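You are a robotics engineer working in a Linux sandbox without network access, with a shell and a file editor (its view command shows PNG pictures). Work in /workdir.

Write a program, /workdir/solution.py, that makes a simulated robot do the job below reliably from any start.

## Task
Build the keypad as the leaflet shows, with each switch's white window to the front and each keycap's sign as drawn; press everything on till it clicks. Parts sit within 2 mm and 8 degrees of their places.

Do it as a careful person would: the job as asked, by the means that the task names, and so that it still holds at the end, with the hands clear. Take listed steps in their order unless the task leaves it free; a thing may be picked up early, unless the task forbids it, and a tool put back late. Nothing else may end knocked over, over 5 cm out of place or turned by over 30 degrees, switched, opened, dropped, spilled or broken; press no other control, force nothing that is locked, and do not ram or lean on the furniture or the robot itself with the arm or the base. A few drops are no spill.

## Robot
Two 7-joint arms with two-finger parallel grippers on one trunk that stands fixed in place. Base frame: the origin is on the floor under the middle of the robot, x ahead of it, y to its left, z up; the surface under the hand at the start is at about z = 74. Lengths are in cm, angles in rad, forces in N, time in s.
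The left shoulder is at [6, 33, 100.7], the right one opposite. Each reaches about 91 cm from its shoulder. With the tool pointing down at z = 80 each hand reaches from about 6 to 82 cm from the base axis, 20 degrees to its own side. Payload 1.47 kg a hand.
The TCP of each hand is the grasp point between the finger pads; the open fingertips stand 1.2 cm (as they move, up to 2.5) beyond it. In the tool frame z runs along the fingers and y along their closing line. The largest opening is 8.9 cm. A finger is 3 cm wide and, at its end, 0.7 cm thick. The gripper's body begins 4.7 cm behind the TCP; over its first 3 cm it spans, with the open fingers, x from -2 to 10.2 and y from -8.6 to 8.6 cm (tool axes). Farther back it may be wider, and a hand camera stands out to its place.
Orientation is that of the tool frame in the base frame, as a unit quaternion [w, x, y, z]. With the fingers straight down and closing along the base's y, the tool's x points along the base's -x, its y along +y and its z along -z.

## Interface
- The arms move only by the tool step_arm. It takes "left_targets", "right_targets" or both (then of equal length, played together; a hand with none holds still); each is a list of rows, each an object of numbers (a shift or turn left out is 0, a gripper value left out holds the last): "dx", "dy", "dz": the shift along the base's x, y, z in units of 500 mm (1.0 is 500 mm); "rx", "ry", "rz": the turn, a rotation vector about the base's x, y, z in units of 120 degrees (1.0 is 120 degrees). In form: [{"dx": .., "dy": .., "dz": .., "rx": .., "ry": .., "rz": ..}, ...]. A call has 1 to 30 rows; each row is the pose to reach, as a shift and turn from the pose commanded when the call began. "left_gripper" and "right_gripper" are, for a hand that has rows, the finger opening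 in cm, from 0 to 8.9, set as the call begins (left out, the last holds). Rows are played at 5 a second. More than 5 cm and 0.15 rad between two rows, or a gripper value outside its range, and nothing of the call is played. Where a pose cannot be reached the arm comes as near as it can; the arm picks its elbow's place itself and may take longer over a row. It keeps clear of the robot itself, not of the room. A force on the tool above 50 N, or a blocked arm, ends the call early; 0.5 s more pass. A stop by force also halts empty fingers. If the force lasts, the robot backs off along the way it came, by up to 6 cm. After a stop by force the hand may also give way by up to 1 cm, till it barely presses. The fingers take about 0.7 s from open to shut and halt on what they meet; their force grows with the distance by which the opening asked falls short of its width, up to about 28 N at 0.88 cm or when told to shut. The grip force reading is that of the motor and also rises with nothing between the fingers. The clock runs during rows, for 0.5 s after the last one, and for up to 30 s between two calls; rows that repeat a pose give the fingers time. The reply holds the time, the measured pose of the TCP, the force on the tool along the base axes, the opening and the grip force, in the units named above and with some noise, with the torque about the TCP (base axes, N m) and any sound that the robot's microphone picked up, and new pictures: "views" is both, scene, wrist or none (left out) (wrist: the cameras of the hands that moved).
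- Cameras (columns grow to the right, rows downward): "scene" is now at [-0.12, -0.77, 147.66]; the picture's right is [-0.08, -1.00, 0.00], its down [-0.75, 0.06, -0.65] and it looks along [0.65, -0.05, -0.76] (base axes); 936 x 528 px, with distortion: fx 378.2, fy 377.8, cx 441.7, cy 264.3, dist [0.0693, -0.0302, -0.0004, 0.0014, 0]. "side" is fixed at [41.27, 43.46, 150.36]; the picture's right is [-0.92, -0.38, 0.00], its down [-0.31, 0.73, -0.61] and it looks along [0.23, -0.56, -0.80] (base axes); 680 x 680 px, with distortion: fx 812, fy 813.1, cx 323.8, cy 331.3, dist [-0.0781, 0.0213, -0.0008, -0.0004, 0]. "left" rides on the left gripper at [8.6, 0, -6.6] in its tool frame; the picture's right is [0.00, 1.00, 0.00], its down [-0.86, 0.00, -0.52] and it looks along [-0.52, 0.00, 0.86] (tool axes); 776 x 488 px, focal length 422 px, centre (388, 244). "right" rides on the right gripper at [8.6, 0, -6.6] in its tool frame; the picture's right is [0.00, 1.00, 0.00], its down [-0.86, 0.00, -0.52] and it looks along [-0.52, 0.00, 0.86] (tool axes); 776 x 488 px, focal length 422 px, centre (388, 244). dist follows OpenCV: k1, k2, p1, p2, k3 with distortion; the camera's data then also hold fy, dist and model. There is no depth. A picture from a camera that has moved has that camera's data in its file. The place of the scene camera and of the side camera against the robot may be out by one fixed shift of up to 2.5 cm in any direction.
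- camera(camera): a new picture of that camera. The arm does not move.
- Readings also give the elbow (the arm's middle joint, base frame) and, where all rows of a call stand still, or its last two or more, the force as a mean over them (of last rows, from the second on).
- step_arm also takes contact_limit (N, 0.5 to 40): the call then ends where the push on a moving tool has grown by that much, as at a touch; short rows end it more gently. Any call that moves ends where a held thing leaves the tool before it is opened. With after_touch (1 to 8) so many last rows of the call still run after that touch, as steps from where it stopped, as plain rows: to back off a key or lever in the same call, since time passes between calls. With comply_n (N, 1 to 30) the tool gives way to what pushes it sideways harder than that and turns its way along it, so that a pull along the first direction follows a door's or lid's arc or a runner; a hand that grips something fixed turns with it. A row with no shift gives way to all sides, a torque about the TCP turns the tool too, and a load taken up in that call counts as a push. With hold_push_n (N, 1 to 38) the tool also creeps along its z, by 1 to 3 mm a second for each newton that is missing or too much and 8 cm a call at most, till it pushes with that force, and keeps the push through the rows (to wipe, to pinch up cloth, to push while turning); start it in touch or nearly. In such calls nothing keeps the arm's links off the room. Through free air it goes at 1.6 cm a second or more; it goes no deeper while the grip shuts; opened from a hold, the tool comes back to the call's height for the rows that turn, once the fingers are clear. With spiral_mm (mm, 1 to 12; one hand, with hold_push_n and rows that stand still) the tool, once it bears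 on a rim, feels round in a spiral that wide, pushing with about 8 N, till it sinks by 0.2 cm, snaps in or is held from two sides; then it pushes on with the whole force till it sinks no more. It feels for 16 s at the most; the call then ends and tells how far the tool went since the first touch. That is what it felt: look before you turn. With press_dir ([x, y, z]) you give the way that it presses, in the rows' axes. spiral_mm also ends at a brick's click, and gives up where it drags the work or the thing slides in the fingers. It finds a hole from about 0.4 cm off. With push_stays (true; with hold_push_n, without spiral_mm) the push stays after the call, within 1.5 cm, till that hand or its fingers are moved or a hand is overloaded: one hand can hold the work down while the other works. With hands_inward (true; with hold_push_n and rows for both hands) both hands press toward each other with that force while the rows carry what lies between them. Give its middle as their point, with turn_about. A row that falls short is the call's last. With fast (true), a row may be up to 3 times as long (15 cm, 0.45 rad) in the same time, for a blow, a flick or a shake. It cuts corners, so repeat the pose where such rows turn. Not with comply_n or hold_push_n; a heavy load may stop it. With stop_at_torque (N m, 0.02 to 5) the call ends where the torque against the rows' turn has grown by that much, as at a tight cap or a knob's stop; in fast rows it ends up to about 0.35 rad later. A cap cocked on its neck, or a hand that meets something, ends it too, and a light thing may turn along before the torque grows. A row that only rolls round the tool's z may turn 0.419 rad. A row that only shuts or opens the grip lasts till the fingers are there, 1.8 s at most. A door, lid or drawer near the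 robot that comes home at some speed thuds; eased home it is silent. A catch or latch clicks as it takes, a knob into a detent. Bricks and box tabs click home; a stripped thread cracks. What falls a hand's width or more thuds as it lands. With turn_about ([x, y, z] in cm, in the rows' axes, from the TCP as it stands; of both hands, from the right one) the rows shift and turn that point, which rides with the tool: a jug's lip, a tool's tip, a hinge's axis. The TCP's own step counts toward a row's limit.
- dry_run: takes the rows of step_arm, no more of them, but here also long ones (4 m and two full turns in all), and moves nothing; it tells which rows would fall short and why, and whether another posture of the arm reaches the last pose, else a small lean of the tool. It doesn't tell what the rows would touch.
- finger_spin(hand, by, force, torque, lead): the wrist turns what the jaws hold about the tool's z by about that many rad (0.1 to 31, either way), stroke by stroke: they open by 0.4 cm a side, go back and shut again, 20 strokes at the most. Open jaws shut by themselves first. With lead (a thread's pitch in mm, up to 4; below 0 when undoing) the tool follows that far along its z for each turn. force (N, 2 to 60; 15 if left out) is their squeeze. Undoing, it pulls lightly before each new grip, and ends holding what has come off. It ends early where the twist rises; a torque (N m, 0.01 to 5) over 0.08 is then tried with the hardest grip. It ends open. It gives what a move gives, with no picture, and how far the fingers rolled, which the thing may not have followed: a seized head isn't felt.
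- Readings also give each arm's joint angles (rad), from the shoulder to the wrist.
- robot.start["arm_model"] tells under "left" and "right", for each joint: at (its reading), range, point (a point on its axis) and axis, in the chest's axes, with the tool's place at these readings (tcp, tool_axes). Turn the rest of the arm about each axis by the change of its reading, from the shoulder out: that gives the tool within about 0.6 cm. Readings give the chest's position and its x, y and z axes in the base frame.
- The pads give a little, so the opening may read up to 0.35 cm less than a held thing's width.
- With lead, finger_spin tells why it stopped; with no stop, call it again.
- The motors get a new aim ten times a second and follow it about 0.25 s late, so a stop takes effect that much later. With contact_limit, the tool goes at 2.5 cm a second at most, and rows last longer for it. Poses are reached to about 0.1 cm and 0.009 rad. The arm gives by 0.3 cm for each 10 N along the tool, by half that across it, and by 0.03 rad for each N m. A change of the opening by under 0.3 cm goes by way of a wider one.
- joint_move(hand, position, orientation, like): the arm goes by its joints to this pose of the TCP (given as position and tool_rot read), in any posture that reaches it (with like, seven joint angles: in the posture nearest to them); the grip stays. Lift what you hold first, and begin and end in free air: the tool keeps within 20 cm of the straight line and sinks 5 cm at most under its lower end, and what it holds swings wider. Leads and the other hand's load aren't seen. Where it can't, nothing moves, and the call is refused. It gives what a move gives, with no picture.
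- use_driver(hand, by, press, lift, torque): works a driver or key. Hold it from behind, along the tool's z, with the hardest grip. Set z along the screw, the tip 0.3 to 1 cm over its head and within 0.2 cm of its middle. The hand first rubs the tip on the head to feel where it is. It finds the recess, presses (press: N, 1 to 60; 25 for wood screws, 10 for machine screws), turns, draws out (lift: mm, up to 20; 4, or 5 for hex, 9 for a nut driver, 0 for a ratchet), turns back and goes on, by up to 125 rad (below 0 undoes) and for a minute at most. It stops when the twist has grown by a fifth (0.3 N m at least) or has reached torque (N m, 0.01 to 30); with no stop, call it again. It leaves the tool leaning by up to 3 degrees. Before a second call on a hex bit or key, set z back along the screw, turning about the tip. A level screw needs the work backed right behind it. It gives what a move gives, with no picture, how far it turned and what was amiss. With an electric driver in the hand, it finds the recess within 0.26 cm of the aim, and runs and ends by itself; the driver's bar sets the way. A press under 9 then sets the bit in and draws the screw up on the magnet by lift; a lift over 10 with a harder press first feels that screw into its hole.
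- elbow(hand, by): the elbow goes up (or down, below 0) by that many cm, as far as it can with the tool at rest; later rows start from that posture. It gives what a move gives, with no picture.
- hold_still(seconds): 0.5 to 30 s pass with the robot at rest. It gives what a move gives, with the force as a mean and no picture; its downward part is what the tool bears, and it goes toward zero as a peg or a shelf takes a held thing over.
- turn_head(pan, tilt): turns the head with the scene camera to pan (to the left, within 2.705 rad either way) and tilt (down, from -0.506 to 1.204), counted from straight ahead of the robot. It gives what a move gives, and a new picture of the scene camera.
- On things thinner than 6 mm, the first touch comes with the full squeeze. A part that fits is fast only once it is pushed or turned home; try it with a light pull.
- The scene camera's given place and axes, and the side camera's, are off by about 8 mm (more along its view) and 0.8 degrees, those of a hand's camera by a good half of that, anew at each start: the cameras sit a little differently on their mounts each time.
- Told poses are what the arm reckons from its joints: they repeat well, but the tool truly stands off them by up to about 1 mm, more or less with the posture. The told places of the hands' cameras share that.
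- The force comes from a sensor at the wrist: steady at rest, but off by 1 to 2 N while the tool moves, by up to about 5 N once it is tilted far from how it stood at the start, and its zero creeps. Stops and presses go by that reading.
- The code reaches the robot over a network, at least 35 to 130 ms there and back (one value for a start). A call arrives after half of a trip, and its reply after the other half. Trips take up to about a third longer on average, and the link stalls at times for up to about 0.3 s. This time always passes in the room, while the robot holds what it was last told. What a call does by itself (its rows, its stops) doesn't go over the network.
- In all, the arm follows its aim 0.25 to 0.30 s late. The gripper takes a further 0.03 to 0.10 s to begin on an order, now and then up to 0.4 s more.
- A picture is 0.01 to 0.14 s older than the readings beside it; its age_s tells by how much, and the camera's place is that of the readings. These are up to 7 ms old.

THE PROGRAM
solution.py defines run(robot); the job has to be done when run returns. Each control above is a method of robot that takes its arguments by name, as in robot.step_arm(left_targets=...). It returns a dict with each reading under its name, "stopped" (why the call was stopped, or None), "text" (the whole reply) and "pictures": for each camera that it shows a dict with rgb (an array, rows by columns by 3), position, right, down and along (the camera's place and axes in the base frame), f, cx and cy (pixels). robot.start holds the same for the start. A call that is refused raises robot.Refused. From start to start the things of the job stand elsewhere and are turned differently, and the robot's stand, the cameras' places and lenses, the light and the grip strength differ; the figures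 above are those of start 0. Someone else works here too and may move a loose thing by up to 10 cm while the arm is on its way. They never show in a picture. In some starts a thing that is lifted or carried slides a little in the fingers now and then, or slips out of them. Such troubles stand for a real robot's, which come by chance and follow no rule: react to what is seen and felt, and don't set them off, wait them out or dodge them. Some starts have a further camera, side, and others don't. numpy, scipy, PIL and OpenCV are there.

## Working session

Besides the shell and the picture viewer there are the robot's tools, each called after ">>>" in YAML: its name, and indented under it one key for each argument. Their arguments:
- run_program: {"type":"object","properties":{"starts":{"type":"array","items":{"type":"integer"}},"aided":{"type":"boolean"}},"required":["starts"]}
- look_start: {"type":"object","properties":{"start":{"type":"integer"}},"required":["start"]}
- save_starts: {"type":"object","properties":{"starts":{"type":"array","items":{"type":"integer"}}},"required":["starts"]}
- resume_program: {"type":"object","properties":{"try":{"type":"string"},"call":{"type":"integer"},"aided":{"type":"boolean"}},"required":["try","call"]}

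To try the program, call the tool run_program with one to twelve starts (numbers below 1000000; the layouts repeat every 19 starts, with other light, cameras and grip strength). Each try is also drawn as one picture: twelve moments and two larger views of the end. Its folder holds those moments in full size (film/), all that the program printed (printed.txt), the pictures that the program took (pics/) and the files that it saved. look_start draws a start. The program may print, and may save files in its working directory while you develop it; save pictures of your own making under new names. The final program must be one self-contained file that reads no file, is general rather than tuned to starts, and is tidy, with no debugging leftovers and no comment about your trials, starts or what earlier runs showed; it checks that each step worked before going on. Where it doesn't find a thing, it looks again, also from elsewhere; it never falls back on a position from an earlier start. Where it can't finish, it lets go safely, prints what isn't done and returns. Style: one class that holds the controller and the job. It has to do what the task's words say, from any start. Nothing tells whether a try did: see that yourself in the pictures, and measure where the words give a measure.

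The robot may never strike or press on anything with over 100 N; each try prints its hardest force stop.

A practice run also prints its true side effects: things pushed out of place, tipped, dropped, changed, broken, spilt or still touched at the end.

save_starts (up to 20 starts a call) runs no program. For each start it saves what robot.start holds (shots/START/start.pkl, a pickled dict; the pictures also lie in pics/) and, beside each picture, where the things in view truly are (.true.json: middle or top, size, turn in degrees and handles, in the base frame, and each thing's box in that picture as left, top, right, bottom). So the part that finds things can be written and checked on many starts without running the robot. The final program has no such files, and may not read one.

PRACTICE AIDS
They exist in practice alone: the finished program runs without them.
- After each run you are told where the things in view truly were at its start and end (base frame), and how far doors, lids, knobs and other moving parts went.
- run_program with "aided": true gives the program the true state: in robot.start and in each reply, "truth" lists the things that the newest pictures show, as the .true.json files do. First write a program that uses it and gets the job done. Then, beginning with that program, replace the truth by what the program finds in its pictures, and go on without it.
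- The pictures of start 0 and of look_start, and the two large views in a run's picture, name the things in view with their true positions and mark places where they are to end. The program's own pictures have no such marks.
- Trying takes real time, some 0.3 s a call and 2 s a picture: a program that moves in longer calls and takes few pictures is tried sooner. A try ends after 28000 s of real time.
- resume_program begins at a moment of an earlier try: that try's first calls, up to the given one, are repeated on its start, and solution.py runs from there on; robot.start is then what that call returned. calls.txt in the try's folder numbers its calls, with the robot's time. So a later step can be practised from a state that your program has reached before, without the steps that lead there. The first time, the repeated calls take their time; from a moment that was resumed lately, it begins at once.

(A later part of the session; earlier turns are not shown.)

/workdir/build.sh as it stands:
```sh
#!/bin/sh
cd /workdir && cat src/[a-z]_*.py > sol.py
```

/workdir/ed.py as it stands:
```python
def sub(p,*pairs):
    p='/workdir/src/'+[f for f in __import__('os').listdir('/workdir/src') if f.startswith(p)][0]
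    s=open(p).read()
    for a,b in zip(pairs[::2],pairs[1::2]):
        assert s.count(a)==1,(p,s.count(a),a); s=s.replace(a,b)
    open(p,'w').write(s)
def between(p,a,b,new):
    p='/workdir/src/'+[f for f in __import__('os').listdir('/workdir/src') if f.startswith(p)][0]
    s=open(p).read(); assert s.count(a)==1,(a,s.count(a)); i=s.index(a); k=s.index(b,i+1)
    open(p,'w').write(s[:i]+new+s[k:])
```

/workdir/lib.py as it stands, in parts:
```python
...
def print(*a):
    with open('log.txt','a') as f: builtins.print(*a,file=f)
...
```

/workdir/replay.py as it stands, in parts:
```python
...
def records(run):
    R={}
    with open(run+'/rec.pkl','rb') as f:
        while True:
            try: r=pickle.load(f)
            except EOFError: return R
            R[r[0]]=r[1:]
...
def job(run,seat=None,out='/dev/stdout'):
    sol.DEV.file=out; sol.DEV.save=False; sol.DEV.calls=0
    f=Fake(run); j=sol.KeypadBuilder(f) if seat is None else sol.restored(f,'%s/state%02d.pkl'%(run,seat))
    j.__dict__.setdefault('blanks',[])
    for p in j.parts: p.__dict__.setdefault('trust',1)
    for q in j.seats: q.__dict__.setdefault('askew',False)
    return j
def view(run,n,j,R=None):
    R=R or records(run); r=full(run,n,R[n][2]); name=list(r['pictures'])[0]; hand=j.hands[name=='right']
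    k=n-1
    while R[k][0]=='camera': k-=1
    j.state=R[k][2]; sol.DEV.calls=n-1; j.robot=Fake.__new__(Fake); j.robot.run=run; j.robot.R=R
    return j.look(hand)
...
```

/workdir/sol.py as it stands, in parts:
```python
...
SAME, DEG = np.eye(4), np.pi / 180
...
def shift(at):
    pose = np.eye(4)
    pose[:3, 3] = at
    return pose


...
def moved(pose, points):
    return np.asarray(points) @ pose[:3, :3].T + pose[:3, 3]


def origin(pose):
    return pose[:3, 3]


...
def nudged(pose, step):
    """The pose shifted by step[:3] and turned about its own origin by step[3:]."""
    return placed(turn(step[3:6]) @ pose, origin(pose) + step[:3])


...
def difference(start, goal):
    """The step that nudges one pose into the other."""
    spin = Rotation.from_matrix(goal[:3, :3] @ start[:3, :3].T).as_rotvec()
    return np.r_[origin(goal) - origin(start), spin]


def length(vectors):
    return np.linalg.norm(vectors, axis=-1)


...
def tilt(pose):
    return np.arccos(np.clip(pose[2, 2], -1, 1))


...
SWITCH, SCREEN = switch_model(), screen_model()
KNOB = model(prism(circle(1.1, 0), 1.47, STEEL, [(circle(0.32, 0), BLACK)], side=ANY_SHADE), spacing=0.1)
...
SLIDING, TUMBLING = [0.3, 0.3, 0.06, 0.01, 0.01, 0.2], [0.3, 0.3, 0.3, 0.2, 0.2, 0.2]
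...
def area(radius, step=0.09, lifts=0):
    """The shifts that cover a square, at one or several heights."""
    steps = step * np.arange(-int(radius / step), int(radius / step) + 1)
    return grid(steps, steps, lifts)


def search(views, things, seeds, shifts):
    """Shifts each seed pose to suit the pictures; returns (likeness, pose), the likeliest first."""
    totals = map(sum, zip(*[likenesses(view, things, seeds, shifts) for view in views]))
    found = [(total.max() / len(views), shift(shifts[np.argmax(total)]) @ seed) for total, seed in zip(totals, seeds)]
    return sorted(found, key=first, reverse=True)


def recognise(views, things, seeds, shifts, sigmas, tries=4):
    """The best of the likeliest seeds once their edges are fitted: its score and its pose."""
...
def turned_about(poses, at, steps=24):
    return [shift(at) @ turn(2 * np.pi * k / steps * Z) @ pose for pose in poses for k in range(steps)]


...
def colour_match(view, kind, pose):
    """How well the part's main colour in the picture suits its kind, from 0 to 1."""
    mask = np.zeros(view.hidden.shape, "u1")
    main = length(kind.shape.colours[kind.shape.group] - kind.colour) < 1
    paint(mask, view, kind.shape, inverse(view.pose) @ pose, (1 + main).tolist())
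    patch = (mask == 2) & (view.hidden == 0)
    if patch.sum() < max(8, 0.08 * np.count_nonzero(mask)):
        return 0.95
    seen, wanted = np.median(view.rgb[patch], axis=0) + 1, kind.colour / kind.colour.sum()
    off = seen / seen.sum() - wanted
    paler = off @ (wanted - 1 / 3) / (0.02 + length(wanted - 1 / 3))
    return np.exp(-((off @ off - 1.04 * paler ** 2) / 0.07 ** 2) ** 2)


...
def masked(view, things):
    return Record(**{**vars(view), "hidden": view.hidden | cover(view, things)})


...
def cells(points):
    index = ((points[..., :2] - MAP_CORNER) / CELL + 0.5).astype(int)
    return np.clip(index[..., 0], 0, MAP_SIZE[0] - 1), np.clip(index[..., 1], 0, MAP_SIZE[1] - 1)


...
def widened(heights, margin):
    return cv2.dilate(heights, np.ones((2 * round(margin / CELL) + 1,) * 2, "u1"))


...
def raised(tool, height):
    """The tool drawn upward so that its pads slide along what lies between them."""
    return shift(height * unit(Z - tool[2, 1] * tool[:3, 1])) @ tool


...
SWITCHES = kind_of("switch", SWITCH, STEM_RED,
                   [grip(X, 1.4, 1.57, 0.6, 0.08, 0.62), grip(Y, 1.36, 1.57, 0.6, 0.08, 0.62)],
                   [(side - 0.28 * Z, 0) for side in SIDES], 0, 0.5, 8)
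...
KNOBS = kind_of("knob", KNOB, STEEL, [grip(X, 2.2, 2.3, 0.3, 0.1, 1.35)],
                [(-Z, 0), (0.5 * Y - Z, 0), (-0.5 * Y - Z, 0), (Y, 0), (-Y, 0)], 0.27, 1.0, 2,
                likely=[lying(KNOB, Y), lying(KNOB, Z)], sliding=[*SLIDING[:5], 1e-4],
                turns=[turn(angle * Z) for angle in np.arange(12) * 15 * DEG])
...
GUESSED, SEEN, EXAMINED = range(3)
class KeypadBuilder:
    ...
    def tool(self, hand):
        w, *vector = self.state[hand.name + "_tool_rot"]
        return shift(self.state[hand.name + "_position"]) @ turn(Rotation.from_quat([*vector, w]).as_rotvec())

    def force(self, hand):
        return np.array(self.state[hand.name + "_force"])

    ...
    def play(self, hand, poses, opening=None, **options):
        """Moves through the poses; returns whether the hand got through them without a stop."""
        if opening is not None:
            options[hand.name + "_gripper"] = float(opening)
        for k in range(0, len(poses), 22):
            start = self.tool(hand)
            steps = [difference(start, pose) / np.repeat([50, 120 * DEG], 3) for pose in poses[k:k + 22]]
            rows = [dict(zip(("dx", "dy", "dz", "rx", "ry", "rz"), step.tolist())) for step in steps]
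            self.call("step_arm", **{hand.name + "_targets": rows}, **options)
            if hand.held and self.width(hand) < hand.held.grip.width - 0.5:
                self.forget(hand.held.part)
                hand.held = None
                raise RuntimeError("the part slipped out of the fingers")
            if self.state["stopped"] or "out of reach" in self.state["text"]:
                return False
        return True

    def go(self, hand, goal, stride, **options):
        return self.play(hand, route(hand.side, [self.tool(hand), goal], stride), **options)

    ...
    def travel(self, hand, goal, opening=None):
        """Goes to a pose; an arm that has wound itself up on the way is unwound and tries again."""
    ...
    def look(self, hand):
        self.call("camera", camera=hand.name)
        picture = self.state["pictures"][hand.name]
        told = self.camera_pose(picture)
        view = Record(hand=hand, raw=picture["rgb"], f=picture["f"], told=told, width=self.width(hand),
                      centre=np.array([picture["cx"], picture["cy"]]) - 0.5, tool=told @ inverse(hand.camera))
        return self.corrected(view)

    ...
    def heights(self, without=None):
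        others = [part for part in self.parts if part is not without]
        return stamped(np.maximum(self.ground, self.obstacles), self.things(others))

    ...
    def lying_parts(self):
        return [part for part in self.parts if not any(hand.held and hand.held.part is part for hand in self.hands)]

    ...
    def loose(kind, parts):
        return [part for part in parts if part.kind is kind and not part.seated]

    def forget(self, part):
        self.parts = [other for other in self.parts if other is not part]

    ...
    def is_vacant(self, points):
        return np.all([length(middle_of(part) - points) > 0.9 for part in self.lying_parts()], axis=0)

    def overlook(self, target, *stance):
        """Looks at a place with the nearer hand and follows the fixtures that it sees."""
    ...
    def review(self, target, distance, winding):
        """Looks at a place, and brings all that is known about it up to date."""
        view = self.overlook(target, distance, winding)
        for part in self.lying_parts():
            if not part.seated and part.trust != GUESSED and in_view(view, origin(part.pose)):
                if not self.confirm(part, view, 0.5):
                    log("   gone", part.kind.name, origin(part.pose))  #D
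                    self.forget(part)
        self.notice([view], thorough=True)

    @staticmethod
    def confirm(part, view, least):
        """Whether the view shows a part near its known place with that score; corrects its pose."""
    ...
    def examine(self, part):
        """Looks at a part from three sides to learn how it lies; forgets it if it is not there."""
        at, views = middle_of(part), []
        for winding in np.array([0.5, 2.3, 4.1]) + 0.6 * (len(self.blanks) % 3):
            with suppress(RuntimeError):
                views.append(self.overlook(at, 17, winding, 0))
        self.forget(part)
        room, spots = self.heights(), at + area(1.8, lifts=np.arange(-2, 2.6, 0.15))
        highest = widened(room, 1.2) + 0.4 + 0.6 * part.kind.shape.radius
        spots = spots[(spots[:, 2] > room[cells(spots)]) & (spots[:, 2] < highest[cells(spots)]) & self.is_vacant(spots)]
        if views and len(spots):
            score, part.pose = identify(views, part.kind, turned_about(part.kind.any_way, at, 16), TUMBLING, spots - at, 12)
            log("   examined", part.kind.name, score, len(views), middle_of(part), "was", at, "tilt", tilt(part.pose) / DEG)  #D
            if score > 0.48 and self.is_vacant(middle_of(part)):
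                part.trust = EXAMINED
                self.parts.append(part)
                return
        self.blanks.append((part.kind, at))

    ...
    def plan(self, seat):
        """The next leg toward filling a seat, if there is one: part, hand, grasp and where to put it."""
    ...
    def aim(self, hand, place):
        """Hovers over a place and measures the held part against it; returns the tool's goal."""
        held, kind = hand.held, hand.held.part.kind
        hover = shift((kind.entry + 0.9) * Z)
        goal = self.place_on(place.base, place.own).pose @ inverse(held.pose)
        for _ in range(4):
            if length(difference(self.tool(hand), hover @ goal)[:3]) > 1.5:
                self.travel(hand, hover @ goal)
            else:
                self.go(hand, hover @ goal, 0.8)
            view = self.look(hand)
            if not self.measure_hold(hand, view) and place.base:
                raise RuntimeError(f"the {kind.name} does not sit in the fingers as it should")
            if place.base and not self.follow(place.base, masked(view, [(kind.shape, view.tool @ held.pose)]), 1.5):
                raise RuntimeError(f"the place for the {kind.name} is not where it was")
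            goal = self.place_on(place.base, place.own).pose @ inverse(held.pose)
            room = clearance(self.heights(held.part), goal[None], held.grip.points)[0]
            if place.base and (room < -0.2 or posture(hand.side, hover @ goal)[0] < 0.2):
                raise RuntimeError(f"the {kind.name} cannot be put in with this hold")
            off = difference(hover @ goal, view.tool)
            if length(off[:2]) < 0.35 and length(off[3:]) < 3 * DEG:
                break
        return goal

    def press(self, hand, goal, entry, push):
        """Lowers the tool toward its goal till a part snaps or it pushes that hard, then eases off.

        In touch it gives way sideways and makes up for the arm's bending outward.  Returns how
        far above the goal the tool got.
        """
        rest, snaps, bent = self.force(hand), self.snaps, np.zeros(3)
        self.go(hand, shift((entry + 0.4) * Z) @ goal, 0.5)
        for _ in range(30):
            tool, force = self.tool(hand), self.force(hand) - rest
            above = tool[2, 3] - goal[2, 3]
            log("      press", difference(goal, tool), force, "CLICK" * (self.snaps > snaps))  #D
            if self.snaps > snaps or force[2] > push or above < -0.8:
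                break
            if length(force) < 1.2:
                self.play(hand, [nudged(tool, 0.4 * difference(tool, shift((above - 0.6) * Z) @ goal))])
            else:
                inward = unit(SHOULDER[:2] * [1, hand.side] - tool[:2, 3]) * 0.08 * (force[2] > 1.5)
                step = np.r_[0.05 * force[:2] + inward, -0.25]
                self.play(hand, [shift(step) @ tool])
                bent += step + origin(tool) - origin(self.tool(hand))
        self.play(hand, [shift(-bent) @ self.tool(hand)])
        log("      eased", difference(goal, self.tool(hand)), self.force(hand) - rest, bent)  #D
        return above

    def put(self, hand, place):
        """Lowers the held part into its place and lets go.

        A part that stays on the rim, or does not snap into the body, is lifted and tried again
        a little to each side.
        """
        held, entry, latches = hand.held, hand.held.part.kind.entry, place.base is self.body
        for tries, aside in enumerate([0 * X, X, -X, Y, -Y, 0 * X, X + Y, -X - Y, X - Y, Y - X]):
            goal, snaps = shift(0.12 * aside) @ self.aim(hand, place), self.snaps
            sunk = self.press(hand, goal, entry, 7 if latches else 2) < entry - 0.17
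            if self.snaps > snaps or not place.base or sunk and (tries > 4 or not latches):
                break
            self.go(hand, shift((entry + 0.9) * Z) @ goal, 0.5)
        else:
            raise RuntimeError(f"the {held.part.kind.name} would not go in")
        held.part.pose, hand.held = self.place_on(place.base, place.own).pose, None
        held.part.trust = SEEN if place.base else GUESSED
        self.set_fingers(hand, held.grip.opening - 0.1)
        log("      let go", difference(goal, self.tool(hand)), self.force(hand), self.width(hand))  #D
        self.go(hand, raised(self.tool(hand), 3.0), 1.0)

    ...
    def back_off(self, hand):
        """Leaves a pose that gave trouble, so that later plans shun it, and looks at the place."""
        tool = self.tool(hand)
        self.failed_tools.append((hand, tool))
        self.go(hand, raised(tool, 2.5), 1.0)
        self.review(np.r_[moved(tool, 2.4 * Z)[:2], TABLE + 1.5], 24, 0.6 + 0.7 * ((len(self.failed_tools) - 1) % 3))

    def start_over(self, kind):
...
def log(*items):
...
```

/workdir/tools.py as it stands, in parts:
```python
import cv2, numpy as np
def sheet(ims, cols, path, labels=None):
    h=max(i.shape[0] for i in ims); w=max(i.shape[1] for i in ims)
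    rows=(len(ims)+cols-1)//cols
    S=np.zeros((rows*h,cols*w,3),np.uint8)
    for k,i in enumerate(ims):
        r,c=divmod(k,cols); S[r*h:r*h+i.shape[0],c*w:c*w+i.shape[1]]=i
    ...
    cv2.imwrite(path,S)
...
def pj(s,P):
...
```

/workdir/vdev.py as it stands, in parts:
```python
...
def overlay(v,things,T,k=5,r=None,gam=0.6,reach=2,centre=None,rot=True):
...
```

View /workdir/v/w18b.png

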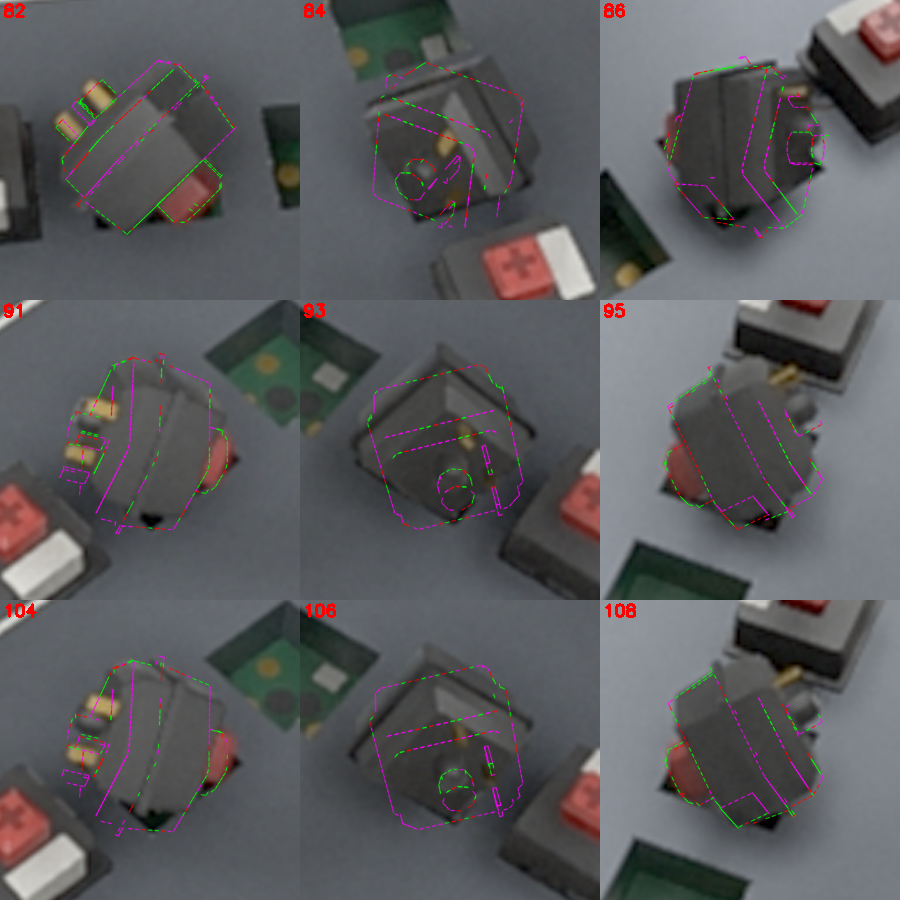

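```bash
cd /workdir && export OMP_NUM_THREADS=1; cat > t_w18.py <<'E'
import replay,numpy as np,cv2,time
from sol import *
from vdev import overlay
from tools import sheet
run='runs/016_start18'; j=replay.job(run,2,'/dev/null'); R=replay.records(run)
prior=nudged(SAME,np.array([59.76,-12.29,77.05,-0.80,-2.03,1.42]))
ims=[];labs=[]
for ns in ((82,84,86),(91,93,95),(104,106,108)):
    views=[replay.view(run,n,j,R) for n in ns]
    vs=[masked(v,[(p.kind.shape,p.pose) for p in j.parts if p.seated]) for v in views]
    at=moved(prior,SWITCH.middle)
    room, spots = j.heights(), at + area(1.8, lifts=np.arange(-2, 2.6, 0.15))
    highest = widened(room, 1.2) + 0.4 + 0.6 * SWITCH.radius
    spots = spots[(spots[:, 2] > room[cells(spots)]) & (spots[:, 2] < highest[cells(spots)]) & j.is_vacant(spots)]
    t=time.time()
    m=search(vs,[(SWITCH,SAME)],turned_about(SWITCHES.any_way,at,16),spots-at); print('search',time.time()-t)
    res=[];t=time.time()
    for k,(lk,p) in enumerate(m[:120]):
        s,pose=recognise(vs,[(SWITCH,SAME)],[p],area(0.01),TUMBLING)
        res.append((s,k,lk,pose,p))
    res.sort(key=first,reverse=True); print(time.time()-t)
    for s,k,lk,pose,p in res[:6]: print(ns,round(s,2),k,round(float(lk),2),difference(SAME,pose),round(length(difference(p,pose)[3:]),2))
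    pose=res[0][3]
    ims+=[cv2.resize(overlay(v,[(SWITCH,SAME)],pose),(300,300)) for v in vs]; labs+=[str(n) for n in ns]
sheet(ims,3,'v/w18b.png',labs)
E
python t_w18.py
```

```text
search 6.8036415576934814
9.56040358543396
(82, 84, 86) 0.69 6 0.59 [ 59.971 -12.361  76.613  -0.111  -2.094   1.04 ] 0.2
(82, 84, 86) 0.56 1 0.63 [ 59.998 -12.423  76.458  -0.448  -2.042   1.026] 0.06
(82, 84, 86) 0.55 0 0.63 [ 59.978 -12.293  76.636   0.084  -2.264   1.001] 0.16
(82, 84, 86) 0.54 2 0.62 [ 59.974 -12.384  76.507   0.052  -1.955   0.89 ] 0.18
(82, 84, 86) 0.54 10 0.59 [ 59.936 -12.35   76.536   1.233  -1.421   0.14 ] 0.16
(82, 84, 86) 0.52 24 0.56 [ 59.951 -12.426  76.428  -0.135  -1.739   1.112] 0.11
search 7.947537183761597
9.78860354423523
(91, 93, 95) 0.6 4 0.6 [ 60.005 -12.351  76.576  -0.052  -2.128   0.99 ] 0.23
(91, 93, 95) 0.59 0 0.65 [ 60.027 -12.36   76.54   -0.283  -2.113   1.008] 0.21
(91, 93, 95) 0.56 12 0.58 [ 59.98  -12.247  76.51   -0.077  -2.158   0.885] 0.23
(91, 93, 95) 0.53 3 0.61 [ 60.001 -12.301  76.589   0.052  -2.177   0.974] 0.21
(91, 93, 95) 0.52 10 0.58 [ 59.958 -12.385  76.517   1.182  -1.403   0.219] 0.11
(91, 93, 95) 0.48 27 0.56 [ 59.963 -12.246  76.155   0.482  -1.877   0.493] 0.12
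search 7.599249362945557
9.579662084579468
(104, 106, 108) 0.6 9 0.58 [ 60.045 -12.424  76.657  -0.074  -2.071   1.104] 0.17
(104, 106, 108) 0.53 4 0.6 [ 60.024 -12.308  76.566   0.128  -2.216   0.906] 0.13
(104, 106, 108) 0.52 12 0.57 [ 60.008 -12.298  76.286   0.441  -1.885   0.629] 0.17
(104, 106, 108) 0.51 1 0.63 [ 60.049 -12.407  76.476   0.132  -1.907   0.9  ] 0.11
(104, 106, 108) 0.51 7 0.58 [ 59.998 -12.443  76.526   1.3    -1.231  -0.206] 0.09
(104, 106, 108) 0.51 11 0.57 [ 60.014 -12.263  76.589  -0.121  -2.137   0.863] 0.21
```

View /workdir/v/w18b.png

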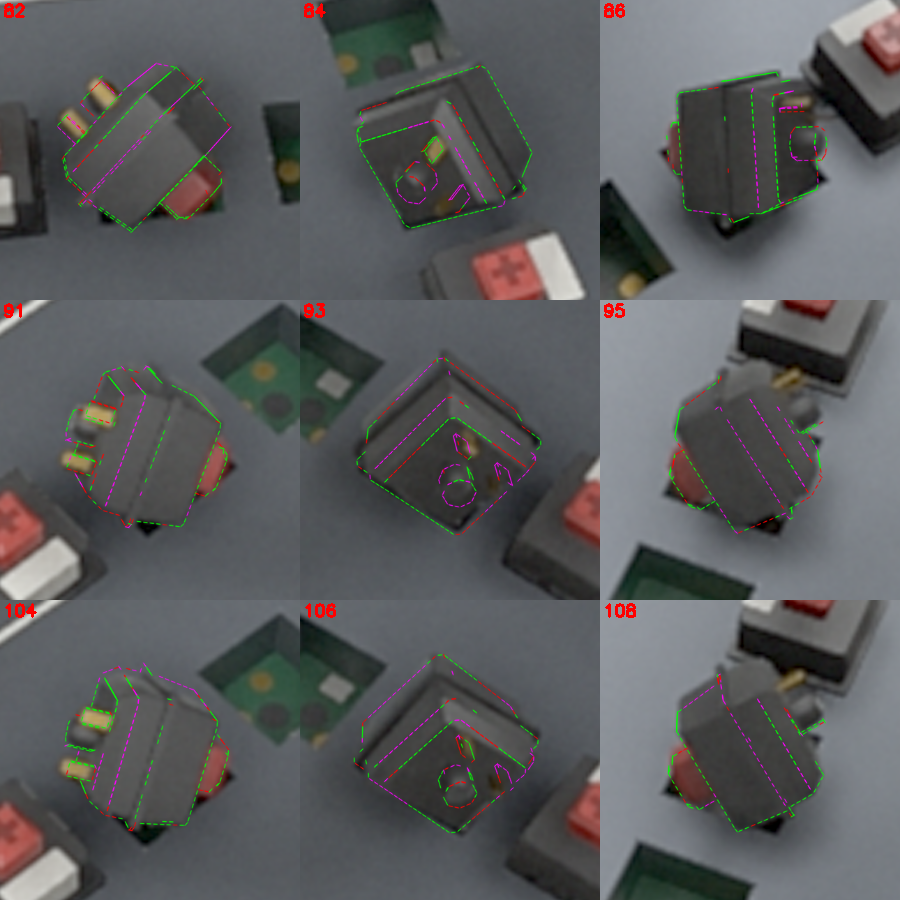

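```bash
cd /workdir && export OMP_NUM_THREADS=1; cat > t_w18c.py <<'E'
import replay,numpy as np,cv2,time
from sol import *
run='runs/016_start18'; j=replay.job(run,2); R=replay.records(run)
for v in ([ 59.971,-12.361,76.613,-0.111,-2.094,1.04],[60.045,-12.424,76.657,-0.074,-2.071,1.104]):
    j=replay.job(run,2)
    pose=nudged(SAME,np.array(v)); print(pose.round(2),tilt(pose)/DEG)
    p=j.loose(SWITCHES,j.parts)[0]; p.pose=pose; p.trust=EXAMINED
    print(j.plan(j.seats[2]) is not None)
E
python t_w18c.py;  grep -v "stops so far" runs/016_start16/log.txt | awk '$1>=735 && $1<=860' | cut -c1-170 | grep -v "follow\|press\|settle"
```

```text
[[ -0.69  -0.25  -0.68  59.97]
 [  0.39   0.66  -0.64 -12.36]
 [  0.61  -0.71  -0.36  76.61]
 [  0.     0.     0.     1.  ]] 111.17507937071396
False
[[ -0.7   -0.29  -0.65  60.04]
 [  0.38   0.62  -0.68 -12.42]
 [  0.6   -0.73  -0.33  76.66]
 [  0.     0.     0.     1.  ]] 108.97872263056762
False
 737 1323.7       NOTE heard: snap
 738 1324.5       eased [0.02 -0.00 -0.01 -0.000 -0.003 0.001] [0.50 0.40 2.20] [0.00 0.00 0.00]
 739 1325.5       let go [0.02 -0.00 -0.13 -0.000 0.002 0.001] [-0.90 1.10 -0.30] 2.51
 740 1326.8 ==== seat 17 cpu 317.58
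 740 1326.8 plan knob right cost 0.82 from [76.80 -25.26 74.66] 0.30 to [69.70 -7.80 76.65] 0.00 leans 4.74 5.00 own 0.55
 742 1332.1    seen 0.64 [0.19 0.06 0.01 0.001 0.003 -0.000]
 745 1335.8    gripped 2.17 [-0.90 1.10 -0.10] [0.07 -0.03 -0.06 -0.005 0.003 -0.001]
 749 1342.0 FORCED DROP knob [79.49 -24.87 82.88]
 751 1344.7 TROUBLE the part slipped out of the fingers
 754 1348.9    noticed knob 0.74 0 [84.25 -22.92 75.84 -1.56 0.21 -0.24]
 760 1362.2    examined knob 0.20 3 [84.68 -22.08 75.81] was [84.46 -22.21 75.84] tilt 85.38
 763 1381.1    noticed knob 0.74 0 [68.53 -1.42 79.08 0.17 -2.12 2.15]
 769 1393.4    examined knob 0.49 3 [69.45 -2.19 78.99] was [68.53 -2.16 79.09] tilt 76.16
 769 1393.4 plan knob right cost 6.27 from [68.73 -2.19 78.82] 76.16 to [60.40 5.37 75.15] 26.57 leans 8.85 48.43 own 0.30
 771 1408.0    seen 0.00 [0.55 -0.24 -0.00 0.000 -0.000 -0.000]
 774 1411.7    gripped 0.00 [-1.10 0.70 -0.30] [-0.04 -0.04 0.00 0.001 -0.006 0.006]
 775 1412.9 TROUBLE the fingers did not close properly on the knob
 784 1429.5    examined knob 0.00 3 [69.62 -2.32 78.99] was [69.59 -2.46 79.05] tilt 89.88
 787 1445.3    noticed knob 0.73 0 [64.69 0.88 79.25 -1.54 -0.009 0.005]
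 794 1461.0    examined knob 0.00 3 [66.06 0.06 78.22] was [64.68 1.62 79.27] tilt 95.35
 798 1476.1    noticed knob 0.43 0 [84.54 -22.97 75.73 -1.57 0.24 -0.26]
 804 1489.5    examined knob 0.23 3 [84.67 -22.10 75.87] was [84.77 -22.27 75.73] tilt 86.29
 808 1509.9    noticed knob 0.50 0 [64.30 -3.15 79.19 -1.16 1.13 -1.26]
 815 1525.0    examined knob 0.50 3 [65.51 -2.33 79.11] was [65.03 -3.14 79.25] tilt 79.08
 815 1525.0 plan knob right cost 6.04 from [64.79 -2.33 78.98] 79.08 to [60.40 5.07 75.15] 26.57 leans 10.61 48.43 own 0.30
 817 1539.2    seen 0.00 [0.65 -0.10 0.01 0.000 -0.001 0.000]
 820 1542.8    gripped 0.00 [-0.90 1.10 -0.80] [0.02 0.01 0.04 0.001 -0.001 0.003]
 821 1544.0 TROUBLE the fingers did not close properly on the knob
 830 1558.9    examined knob 0.49 3 [65.44 -2.09 78.46] was [65.52 -2.48 79.14] tilt 88.22
 830 1558.9 plan knob left cost 7.60 from [64.70 -2.08 78.44] 88.22 to [60.40 5.73 75.15] 26.57 leans 1.83 63.43 own 0.72
 834 1584.7    seen 0.00 [0.88 -0.25 0.00 -0.000 -0.001 0.000]
 837 1588.2    gripped 0.00 [0.00 -1.20 0.20] [0.05 -0.01 0.00 -0.008 0.001 -0.002]
 838 1589.2 TROUBLE the fingers did not close properly on the knob
 848 1609.5    examined knob 0.47 3 [65.60 -2.15 78.38] was [65.49 -2.21 78.43] tilt 80.87
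 851 1624.0    noticed knob 0.71 0 [68.51 -3.30 79.10 0.18 2.08 -2.24]
 857 1635.4    examined knob 0.01 3 [69.45 -2.35 78.62] was [68.48 -4.04 79.16] tilt 91.30
```

```bash
cd /workdir && export OMP_NUM_THREADS=1; cat > t_k16.py <<'E'
import replay,numpy as np,cv2,time
from sol import *
from vdev import overlay
from tools import sheet
run='runs/016_start16'; j=replay.job(run,17,'/dev/null'); R=replay.records(run)
print([ (n,r[2]['stopped']) for n,r in replay.records('runs/016_start18').items() if r[2].get('stopped')][:4])
ims=[];labs=[]
for ns,at in (((756,758,760),[84.46,-22.21,75.84]),((800,802,804),[84.77,-22.27,75.73])):
    at=np.array(at)
    vs=[replay.view(run,n,j,R) for n in ns]
    room, spots = j.heights(), at + area(1.8, lifts=np.arange(-2, 2.6, 0.15))
    highest = widened(room, 1.2) + 0.4 + 0.6 * KNOB.radius
    spots = spots[(spots[:, 2] > room[cells(spots)]) & (spots[:, 2] < highest[cells(spots)]) & j.is_vacant(spots)]
    s,pose=recognise(vs,[(KNOB,SAME)],turned_about(KNOBS.any_way,at,16),spots-at,TUMBLING,12)
    print(s,difference(SAME,pose),[colour_match(v,KNOBS,pose) for v in vs])
    ims+=[cv2.resize(overlay(v,[(KNOB,SAME)],pose,r=55),(300,300)) for v in vs]; labs+=[str(n) for n in ns]
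sheet(ims,3,'v/k16.png',labs)
E
python t_k16.py
```

```text
[(99, "stopped in row 4 (right hand): the force on the tool changed by as much as was asked; the commanded pose now lies on the row's line, as far along as the tool got"), (128, 'stopped in row 2 (right hand): the force on the tool passed its limit at 54 N (the readings are from after the stop); the commanded pose is now the measured one'), (145, 'stopped in row 1 (right hand): the force on the tool passed its limit at 55 N (the readings are from after the stop); the commanded pose is now the measured one'), (211, 'stopped in row 2 (right hand): the force on the tool passed its limit at 55 N (the readings are from after the stop); the commanded pose is now the measured one')]
0.6253013298383666 [ 84.494 -22.792  75.751  -1.291  -1.108  -1.53 ] [np.float64(0.6162965292675123), np.float64(0.3024548167343386), np.float64(0.02330364477478809)]
0.6179561145029843 [ 84.485 -22.784  75.82   -0.242   1.787   1.825] [np.float64(0.5737303859854526), np.float64(0.3210382168714436), np.float64(0.04736815785379332)]
```

View /workdir/v/k16.png

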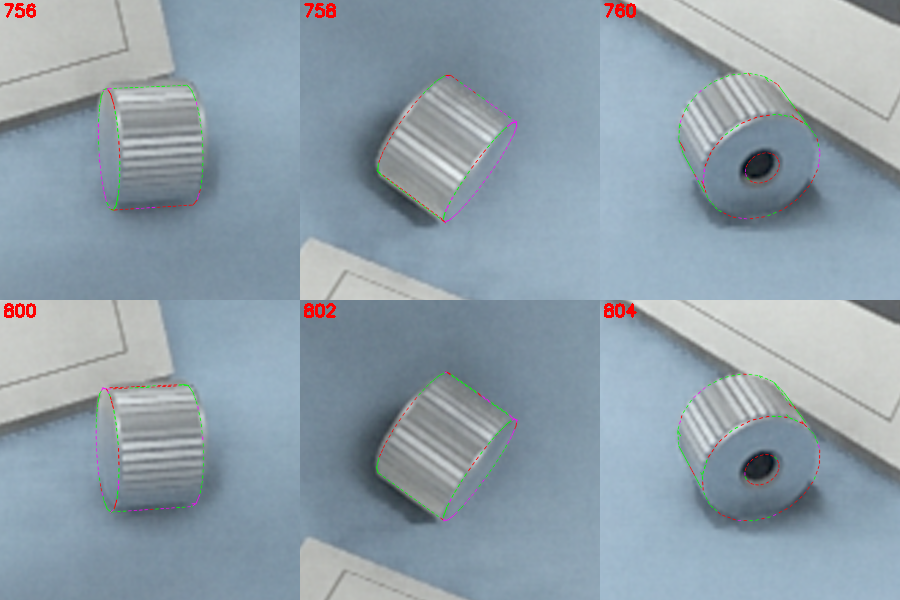

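```bash
cd /workdir && export OMP_NUM_THREADS=1; cp -r src old/src_ctx9a; python - <<'E'
from ed import *
sub('d','''    """How well the part's main colour in the picture suits its kind, from 0 to 1."""
    mask = np.zeros(view.hidden.shape, "u1")
    main = length(kind.shape.colours[kind.shape.group] - kind.colour) < 1
''','''    """How well the part's main colour in the picture suits its kind, from 0 to 1.

    Of a mirroring knob only the faces that look upward count.
    """
    mask = np.zeros(view.hidden.shape, "u1")
    main = length(kind.shape.colours[kind.shape.group] - kind.colour) < 1
    if kind is KNOBS:
        main = kind.shape.normals @ pose[2, :3] > 0.5
''')
sub('f','''            if self.state["stopped"] or "out of reach" in self.state["text"]:
''','''            if "passed its limit" in self.state["text"]:
                raise RuntimeError(f"the {hand.name} hand ran into something")
            if self.state["stopped"] or "out of reach" in self.state["text"]:
''',
'''        self.forget(part)
        room, spots = self.heights(), at + area(1.8, lifts=np.arange(-2, 2.6, 0.15))
''','''        self.forget(part)
        twins = [(other.kind.shape, other.pose) for other in self.lying_parts() if other.kind is part.kind]
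        views = [masked(view, twins) for view in views]
        room, spots = self.heights(), at + area(1.8, lifts=np.arange(-2, 2.6, 0.15))
''',
'''TUMBLING, spots - at, 12)
''','''TUMBLING, spots - at, 16)
''',
'''            if length(difference(self.tool(hand), hover @ goal)[:3]) > 1.5:
                self.travel(hand, hover @ goal)
            else:
                self.go(hand, hover @ goal, 0.8)
            view = self.look(hand)
''','''            if length(difference(self.tool(hand), hover @ goal)[:3]) > 1.5:
                self.travel(hand, shift(1.5 * Z) @ hover @ goal)
            if not self.go(hand, hover @ goal, 0.5, contact_limit=5):
                raise RuntimeError(f"something is in the way of the {kind.name}")
            view = self.look(hand)
''',
'''        self.go(hand, shift((entry + 0.4) * Z) @ goal, 0.5)
        for _ in range(30):
''','''        self.go(hand, shift((entry + 0.4) * Z) @ goal, 0.5, contact_limit=5)
        for _ in range(30):
''',
'''            if self.snaps > snaps or force[2] > push or above < -0.8:
                break
''','''            astray = above < -0.8 or length(force[:2]) > 8 or length(difference(tool, goal)[:2]) > 0.7
            if self.snaps > snaps or force[2] > push or astray:
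                break
''',
'''            sunk = self.press(hand, goal, entry, 7 if latches else 2) < entry - 0.17
            if self.snaps > snaps or not place.base or sunk and (tries > 4 or not latches):
                break
            self.go(hand, shift((entry + 0.9) * Z) @ goal, 0.5)
''','''            high = self.press(hand, goal, entry, 7 if latches else 2) - entry
            if self.snaps > snaps or not place.base or high < -0.17 and (tries > 4 or not latches):
                break
            if high > 0.35:
                raise RuntimeError(f"something is in the way of the {held.part.kind.name}")
            self.go(hand, shift((entry + 0.9) * Z) @ goal, 0.5)
''',
'''        self.go(hand, raised(tool, 2.5), 1.0)
        self.review(''','''        self.go(hand, raised(tool, 2.5), 1.0)
        self.overlook(origin(self.body.pose), 24, 0.6)
        self.review(''')
E
./build.sh; cat t_press.py; python t_press.py 011 014 016 | tail -30; cat > t_k16.py <<'E'
import replay,numpy as np,cv2,time
from sol import *
run='runs/016_start16'; j=replay.job(run,17,'/dev/null'); R=replay.records(run)
cams=[n for n in R if R[n][0]=='camera']
for n,at in ((760,[84.46,-22.21,75.84]),(804,[84.77,-22.27,75.73]),(769,[68.53,-2.16,79.09]),(815,[65.03,-3.14,79.25]),(830,[65.52,-2.48,79.14]),(848,[65.49,-2.21,78.43])):
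    at=np.array(at); k=cams.index(n)
    vs=[replay.view(run,n,j,R) for n in cams[k-2:k+1]]
    room, spots = j.heights(), at + area(1.8, lifts=np.arange(-2, 2.6, 0.15))
    highest = widened(room, 1.2) + 0.4 + 0.6 * KNOB.radius
    spots = spots[(spots[:, 2] > room[cells(spots)]) & (spots[:, 2] < highest[cells(spots)]) & j.is_vacant(spots)]
    s,pose=recognise(vs,[(KNOB,SAME)],turned_about(KNOBS.any_way,at,16),spots-at,TUMBLING,12)
    print(n,s,difference(SAME,pose),[round(float(colour_match(v,KNOBS,pose)),2) for v in vs])
E
python t_k16.py
```

```text
import re,glob,numpy as np,sys
np.set_printoptions(precision=2,suppress=True,linewidth=170)
P=[]
for run in sorted(sum([glob.glob('runs/%s_*'%r) for r in sys.argv[1:]],[])):
    kind=None; cur=None; body=False
    for l in open(run+'/log.txt'):
        m=re.search(r'plan (\w+)( keycap)? (\w+)',l)
        if m: kind='cap' if m[2] else m[1]; hand=m[3]; body=False
        if 'follow' in l: body='follow body' in l
        if 'seat shows' in l: kind='thumb'
        m=re.search(r'press \[(.*?)\] \[(.*?)\] ?(CLICK)?',l)
        if m:
            if cur is None: cur=dict(run=run[5:],n=int(l[:4]),kind=kind,hand=hand,body=body,e=[],f=[],click=False)
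            cur['e'].append(np.array(m[1].split(),float)); cur['f'].append(np.array(m[2].split(),float)); cur['click']|=bool(m[3])
        elif 'eased' in l and cur: P.append(cur); cur=None
P=[p for p in P if p['body']]
A=np.array([(p['e'][k][[0,1,3,4,5]],p['e'][k+1][[0,1,3,4,5]]) for p in P for k in range(len(p['e'])-1) if np.linalg.norm(p['f'][k+1])<1 and p['e'][k][2]>.45])
print(len(A),'sd',A[:,0].std(0)*10,A[:,1].std(0)*10,'slope',[round(np.polyfit(A[:,0,i],A[:,1,i],1)[0],2) for i in range(5)])
for k in range(4): print('step',k,np.array([p['e'][k] for p in P if len(p['e'])>k]).std(0)*10)
for kind in ('switch','screen','cap','knob','thumb'):
    Q=[p for p in P if p['kind']==kind]
    if not Q: continue
    C=[p for p in Q if p['click']]
    print(kind,len(Q),'clicked',len(C))
    if C:
        print('  end above',np.percentile([p['e'][-1][2] for p in C],[0,5,50,95,100]),'force',np.percentile([p['f'][-1][2] for p in C],[0,5,50,95,100]))
        first=[next((k for k,f in enumerate(p['f']) if f[2]>1.2),len(p['f'])-1) for p in C]
        print('  touch above',np.percentile([p['e'][k][2] for p,k in zip(C,first)],[0,5,50,95,100]),'lateral',np.percentile([np.linalg.norm(p['e'][k][:2]) for p,k in zip(C,first)],[5,50,80,95,100]))
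    for p in Q:
        if not p['click']: print('  NO',p['run'],p['n'],p['hand'],p['e'][-1],p['f'][-1])
  NO 016_start18 1328 right [ 0.12  0.1   0.42 -0.    0.   -0.  ] [0.2 0.2 7.7]
  NO 016_start18 1336 right [ 0.08  0.01  0.36 -0.   -0.   -0.  ] [-0.3  0.4  9.6]
  NO 016_start18 1345 right [ 0.01  0.11  0.39  0.   -0.01 -0.  ] [0.3 0.6 9.6]
  NO 016_start18 1354 right [ 0.03 -0.04  0.41  0.01 -0.   -0.  ] [-0.6  0.5  8.3]
  NO 016_start18 1363 right [-0.02 -0.01  0.39  0.   -0.    0.  ] [-0.2  0.6  8.7]
  NO 016_start18 1372 right [ 0.08  0.03  0.39  0.01 -0.01 -0.  ] [-0.1  0.3  9.6]
  NO 016_start18 1381 right [-0.05  0.04  0.38 -0.   -0.   -0.01] [-1.6  1.1  9.2]
  NO 016_start18 1390 right [ 0.   -0.04  0.38 -0.   -0.    0.  ] [-0.4  1.   9.2]
  NO 016_start18 1430 right [ 0.05 -0.    0.46 -0.   -0.01 -0.  ] [-0.1  0.9 10. ]
  NO 016_start18 1439 right [ 0.04 -0.06  0.45 -0.   -0.   -0.  ] [-0.8  1.1  7.3]
  NO 016_start18 1447 right [ 0.04  0.04  0.38  0.   -0.   -0.  ] [-0.2  0.3 10.5]
  NO 016_start18 1456 right [ 0.08 -0.04  0.39 -0.   -0.   -0.  ] [-0.1  0.4  8.8]
  NO 016_start18 1465 right [ 0.04  0.03  0.35 -0.    0.    0.  ] [-1.3 -0.3 10.3]
  NO 016_start18 1474 right [-0.01 -0.02  0.38  0.   -0.01  0.  ] [-1.2  0.6 10.1]
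  NO 016_start18 1483 right [-0.11 -0.08  0.38 -0.   -0.    0.  ] [-0.4  0.8  8.1]
  NO 016_start18 1492 right [ 0.03  0.05  0.35 -0.01 -0.01 -0.  ] [-1.3 -0.1  9.3]
  NO 016_start18 1501 right [-0.08 -0.02  0.39 -0.   -0.01  0.  ] [-1.3  0.3 10.3]
  NO 016_start18 1510 right [ 0.1  -0.04  0.15 -0.   -0.01 -0.  ] [-0.7  0.7  9.8]
knob 26 clicked 26
  end above [-0.16 -0.14 -0.1   0.03  0.06] force [-0.2   0.35  3.65  6.33  7.3 ]
  touch above [-0.12 -0.04  0.84  0.95  0.97] lateral [0.02 0.06 0.09 0.12 0.17]
thumb 11 clicked 5
  end above [-0.29 -0.23  0.01  0.06  0.06] force [2.2  2.28 3.4  4.   4.1 ]
  touch above [-0.29 -0.22  0.12  0.14  0.15] lateral [0.02 0.06 0.08 0.09 0.09]
  NO 016_start18 470 left [ 0.03  0.   -0.07  0.01 -0.01  0.  ] [ 0.3  0.8 12.6]
  NO 016_start18 485 left [ 0.06 -0.   -0.11  0.   -0.03  0.  ] [-1.4 -0.7 21.2]
  NO 016_start18 502 left [ 0.03  0.01 -0.98 -0.    0.    0.  ] [0.2 0.  0. ]
  NO 016_start18 517 left [ 0.01  0.03 -0.06  0.01 -0.01  0.  ] [-0.7 -0.4 13.8]
  NO 016_start18 532 left [ 0.06  0.03 -0.15  0.01 -0.04 -0.  ] [-0.6 -0.8 30.7]
  NO 016_start18 1524 right [-0.07  0.4   0.01  0.   -0.01  0.  ] [-0.6  2.  13.2]
760 0.6253013298383666 [ 84.49391876 -22.79161987  75.75108114  -1.2905487   -1.10780069
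  -1.52975119] [1.0, 1.0, 1.0]
804 0.6179561145029843 [ 84.48538454 -22.78400309  75.81996274  -0.24192943   1.7873759
   1.82489784] [1.0, 1.0, 1.0]
769 0.5115695625863964 [68.73418919 -2.18707775 78.81735319 -1.25638818  0.87173412 -1.61161874] [0.0, 0.98, 0.0]
815 0.5251164526299981 [64.78661369 -2.32921364 78.97872898 -1.29342872  0.91266093 -1.57218503] [0.0, 0.32, 0.0]
830 0.5233514723979166 [66.24763438 -2.28887188 79.11191459 -1.61695017 -1.11607191  1.37098029] [0.0, 0.38, 0.0]
848 0.49887194424497155 [64.86858993 -2.15252201 78.26878878 -0.36803929  1.38033828 -0.42406788] [0.0, 0.0, 0.0]
```

```bash
cd /workdir && for r in runs/011_* runs/014_* runs/016_start3 runs/016_start5 runs/013_*; do echo $r $(grep "seat shows" $r/log.txt | tail -11 | sed 's/.*keycap/c/; s/.*screen/s/; s/.*knob/k/' | tr -d '[]' | awk '{printf "%s%s/%.2f/%.2f/%.2f ", $1,$2,$3,$4,$5}'); done; python - <<'E'
import re,glob,numpy as np
L=[]
for run in glob.glob('/workdir/runs/011_*')+glob.glob('/workdir/runs/014_*')+['/workdir/runs/016_start3','/workdir/runs/016_start5','/workdir/runs/016_start16']:
    for l in open(run+'/log.txt'):
        m=re.search(r'press \[(.*?)\] \[(.*?)\]',l)
        if m: e=np.array(m[1].split(),float); f=np.array(m[2].split(),float); L.append((np.hypot(*e[:2]),np.hypot(*f[:2])))
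print(np.percentile(L,[50,99,99.9,100],axis=0))
E
```

```text
runs/011_start11 s0.79/0.01/0.03/0.01 c0.97/0.01/-0.00/0.01 c0.96/0.01/-0.01/0.00 c0.89/0.01/-0.00/0.01 c0.89/0.01/0.01/0.01 c0.97/0.01/0.00/0.01 c0.95/0.01/0.03/0.01 c0.94/0.01/0.03/0.00 c0.98/0.02/0.02/0.01 k0.81/0.00/0.01/0.01 k0.88/0.00/0.01/0.01
runs/011_start12 s0.83/0.00/0.01/0.01 c0.96/0.01/-0.00/0.01 c0.90/0.01/-0.01/0.02 c0.93/0.00/0.00/0.01 c0.93/0.01/0.01/0.01 c0.94/0.01/0.02/0.00 c0.97/0.02/0.03/0.01 c0.97/0.01/0.01/0.00 c0.91/0.01/0.02/0.01 k0.86/0.00/0.01/0.01 k0.90/0.00/0.03/0.01
runs/011_start14 s0.81/0.00/0.04/0.01 c0.99/0.01/0.00/0.01 c0.92/0.01/0.02/0.00 c0.96/0.01/0.01/0.01 c0.94/0.01/0.01/0.02 c0.97/0.01/-0.01/0.01 c0.96/0.01/0.03/0.01 c0.97/0.01/0.02/0.01 c0.96/0.01/0.01/0.01 k0.87/0.01/0.02/0.01 k0.88/0.01/0.01/0.00
runs/011_start16 s0.79/0.01/0.02/0.01 c0.97/0.00/0.00/0.01 c0.94/0.00/-0.01/0.00 c0.90/0.01/-0.01/0.01 c0.93/0.01/-0.01/0.01 c0.96/0.01/0.00/0.00 c0.95/0.01/0.03/0.01 c0.92/0.01/0.02/0.01 c0.97/0.01/0.02/0.01 k0.91/0.01/0.02/0.01 k0.91/0.01/0.01/0.01
runs/011_start2 s0.79/0.00/0.05/0.01 c0.98/0.01/0.01/0.01 c0.95/0.01/0.02/0.01 c0.95/0.01/0.00/0.01 c0.94/0.01/0.01/0.01 c0.95/0.00/-0.03/0.01 c0.95/0.01/0.01/0.00 c0.84/0.00/-0.04/0.01 c0.94/0.01/0.00/0.00 k0.83/0.01/0.02/0.01 k0.98/0.00/0.03/0.01
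runs/011_start3 s0.79/0.00/0.02/0.00 c0.96/0.01/0.02/0.01 c0.92/0.01/0.03/0.01 c0.95/0.01/0.03/0.02 c0.94/0.01/0.01/0.00 c0.91/0.01/0.01/0.01 c0.97/0.01/0.04/0.01 c0.92/0.00/-0.01/0.01 c0.91/0.01/0.00/0.01 k0.93/0.00/0.05/0.01 k0.95/0.00/0.04/0.01
runs/011_start5 s0.77/0.01/0.04/0.01 c0.98/0.01/-0.00/0.00 c0.98/0.01/0.01/0.00 c0.89/0.01/0.03/0.01 c0.96/0.01/-0.00/0.01 c0.97/0.01/-0.01/0.01 c0.97/0.01/-0.03/0.01 c0.96/0.01/-0.01/0.01 c0.95/0.00/0.00/0.01 k0.87/0.01/0.02/0.01 k0.95/0.01/0.03/0.01
runs/011_start7 s0.82/0.00/0.05/0.01 c0.97/0.01/-0.00/0.01 c0.95/0.01/0.02/0.01 c0.97/0.01/0.02/0.01 c0.93/0.01/0.01/0.01 c0.89/0.00/-0.03/0.00 c0.96/0.00/-0.04/0.00 c0.88/0.01/-0.07/0.01 c0.91/0.01/0.01/0.00 k0.95/0.00/0.02/0.01 k0.89/0.01/0.01/0.01
runs/014_start10 c0.22/0.04/-0.36/0.03 c0.22/0.03/-0.36/0.03 c0.19/0.02/0.31/0.06 c0.18/0.03/0.28/0.06 c0.16/0.02/0.27/0.06 c0.21/0.03/-0.36/0.03 c0.15/0.03/0.29/0.06 c0.23/0.04/-0.35/0.03 c0.20/0.03/-0.34/0.04 c0.18/0.03/0.29/0.06 c0.21/0.03/-0.35/0.03
runs/014_start13 s0.81/0.01/0.04/0.01 c0.97/0.01/0.00/0.01 c0.98/0.01/0.02/0.01 c0.91/0.01/0.00/0.02 c0.94/0.01/0.02/0.01 c0.87/0.01/-0.02/0.01 c0.93/0.00/-0.04/0.01 c0.87/0.01/-0.06/0.01 c0.93/0.00/-0.02/0.01 k0.93/0.00/0.03/0.01 k0.90/0.00/0.04/0.01
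runs/014_start15 s0.79/0.00/0.02/0.00 c0.96/0.01/0.04/0.01 c0.95/0.01/0.03/0.01 c0.95/0.01/0.01/0.01 c0.91/0.01/0.00/0.01 c0.82/0.01/-0.01/0.01 c0.96/0.01/-0.02/0.01 c0.88/0.00/-0.03/0.01 c0.85/0.01/0.01/0.01 k0.88/0.00/0.05/0.02 k0.90/0.01/0.07/0.02
runs/014_start9 s0.93/0.01/0.01/0.02 c0.91/0.01/0.01/0.01 c0.94/0.01/0.00/0.01 c0.88/0.01/0.00/0.02 c0.93/0.01/0.01/0.02 c0.95/0.02/0.02/0.01 c0.83/0.02/0.06/0.01 c0.89/0.02/0.03/0.02 c0.96/0.01/0.00/0.01 k0.83/0.01/0.03/0.02 k0.85/0.00/0.03/0.02
runs/016_start3 s0.78/0.00/0.00/0.01 c0.95/0.01/0.03/0.01 c0.94/0.01/0.04/0.01 c0.94/0.01/0.03/0.02 c0.96/0.01/0.01/0.02 c0.85/0.01/0.02/0.01 c0.99/0.01/0.01/0.01 c0.87/0.01/-0.00/0.01 c0.91/0.01/0.01/0.01 k0.92/0.00/0.06/0.01 k0.92/0.00/0.10/0.02
runs/016_start5 s0.77/0.01/0.04/0.01 c0.98/0.01/0.00/0.00 c0.97/0.01/0.02/0.02 c0.88/0.01/0.03/0.01 c0.96/0.01/0.00/0.01 c0.96/0.01/-0.01/0.01 c0.90/0.01/-0.06/0.01 c0.99/0.01/-0.07/0.01 c0.94/0.00/-0.02/0.01 k0.97/0.00/0.03/0.01 k0.90/0.01/0.03/0.01
runs/013_start1 s0.81/0.00/0.02/0.00 c0.94/0.01/0.04/0.02 c0.90/0.01/0.04/0.01 c0.96/0.01/0.03/0.01 c0.88/0.01/0.01/0.01 c0.90/0.01/-0.06/0.01 c0.96/0.01/0.00/0.01 c0.87/0.00/0.00/0.01 c0.87/0.01/0.01/0.01 k0.85/0.00/0.05/0.02 k0.87/0.00/0.11/0.02
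runs/013_start4 s0.80/0.00/0.03/0.02 c0.96/0.01/0.03/0.01 c0.92/0.01/0.03/0.01 c0.96/0.01/0.03/0.01 c0.89/0.01/0.01/0.01 c0.85/0.01/-0.02/0.01 c0.99/0.01/0.01/0.01 c0.88/0.00/-0.01/0.01 c0.92/0.01/0.01/0.01 k0.91/0.00/0.04/0.01 k0.94/0.00/0.06/0.01
runs/013_start6 s0.85/0.00/0.01/0.00 c0.98/0.01/-0.00/0.01 c0.17/0.03/-0.35/0.05 c0.94/0.01/-0.00/0.01 c0.85/0.01/-0.01/0.01 c0.45/0.01/-0.12/0.01 c0.12/0.04/-0.00/0.09 c0.95/0.01/0.01/0.01 c0.84/0.01/-0.00/0.01 k0.79/0.01/0.03/0.02 k0.89/0.01/0.07/0.02
runs/013_start8 s0.77/0.00/0.03/0.00 c0.98/0.01/0.02/0.01 c0.96/0.01/0.14/0.05 c0.94/0.01/0.02/0.01 c0.94/0.01/0.01/0.02 c0.87/0.01/-0.01/0.01 c0.99/0.00/-0.02/0.01 c0.88/0.00/-0.02/0.00 c0.93/0.01/0.00/0.01 k0.91/0.00/0.03/0.01 k0.94/0.00/0.05/0.01
[[0.05       0.42426407]
 [0.18202907 3.05294375]
 [0.22922948 3.90472   ]
 [0.25806976 5.03289181]]
```

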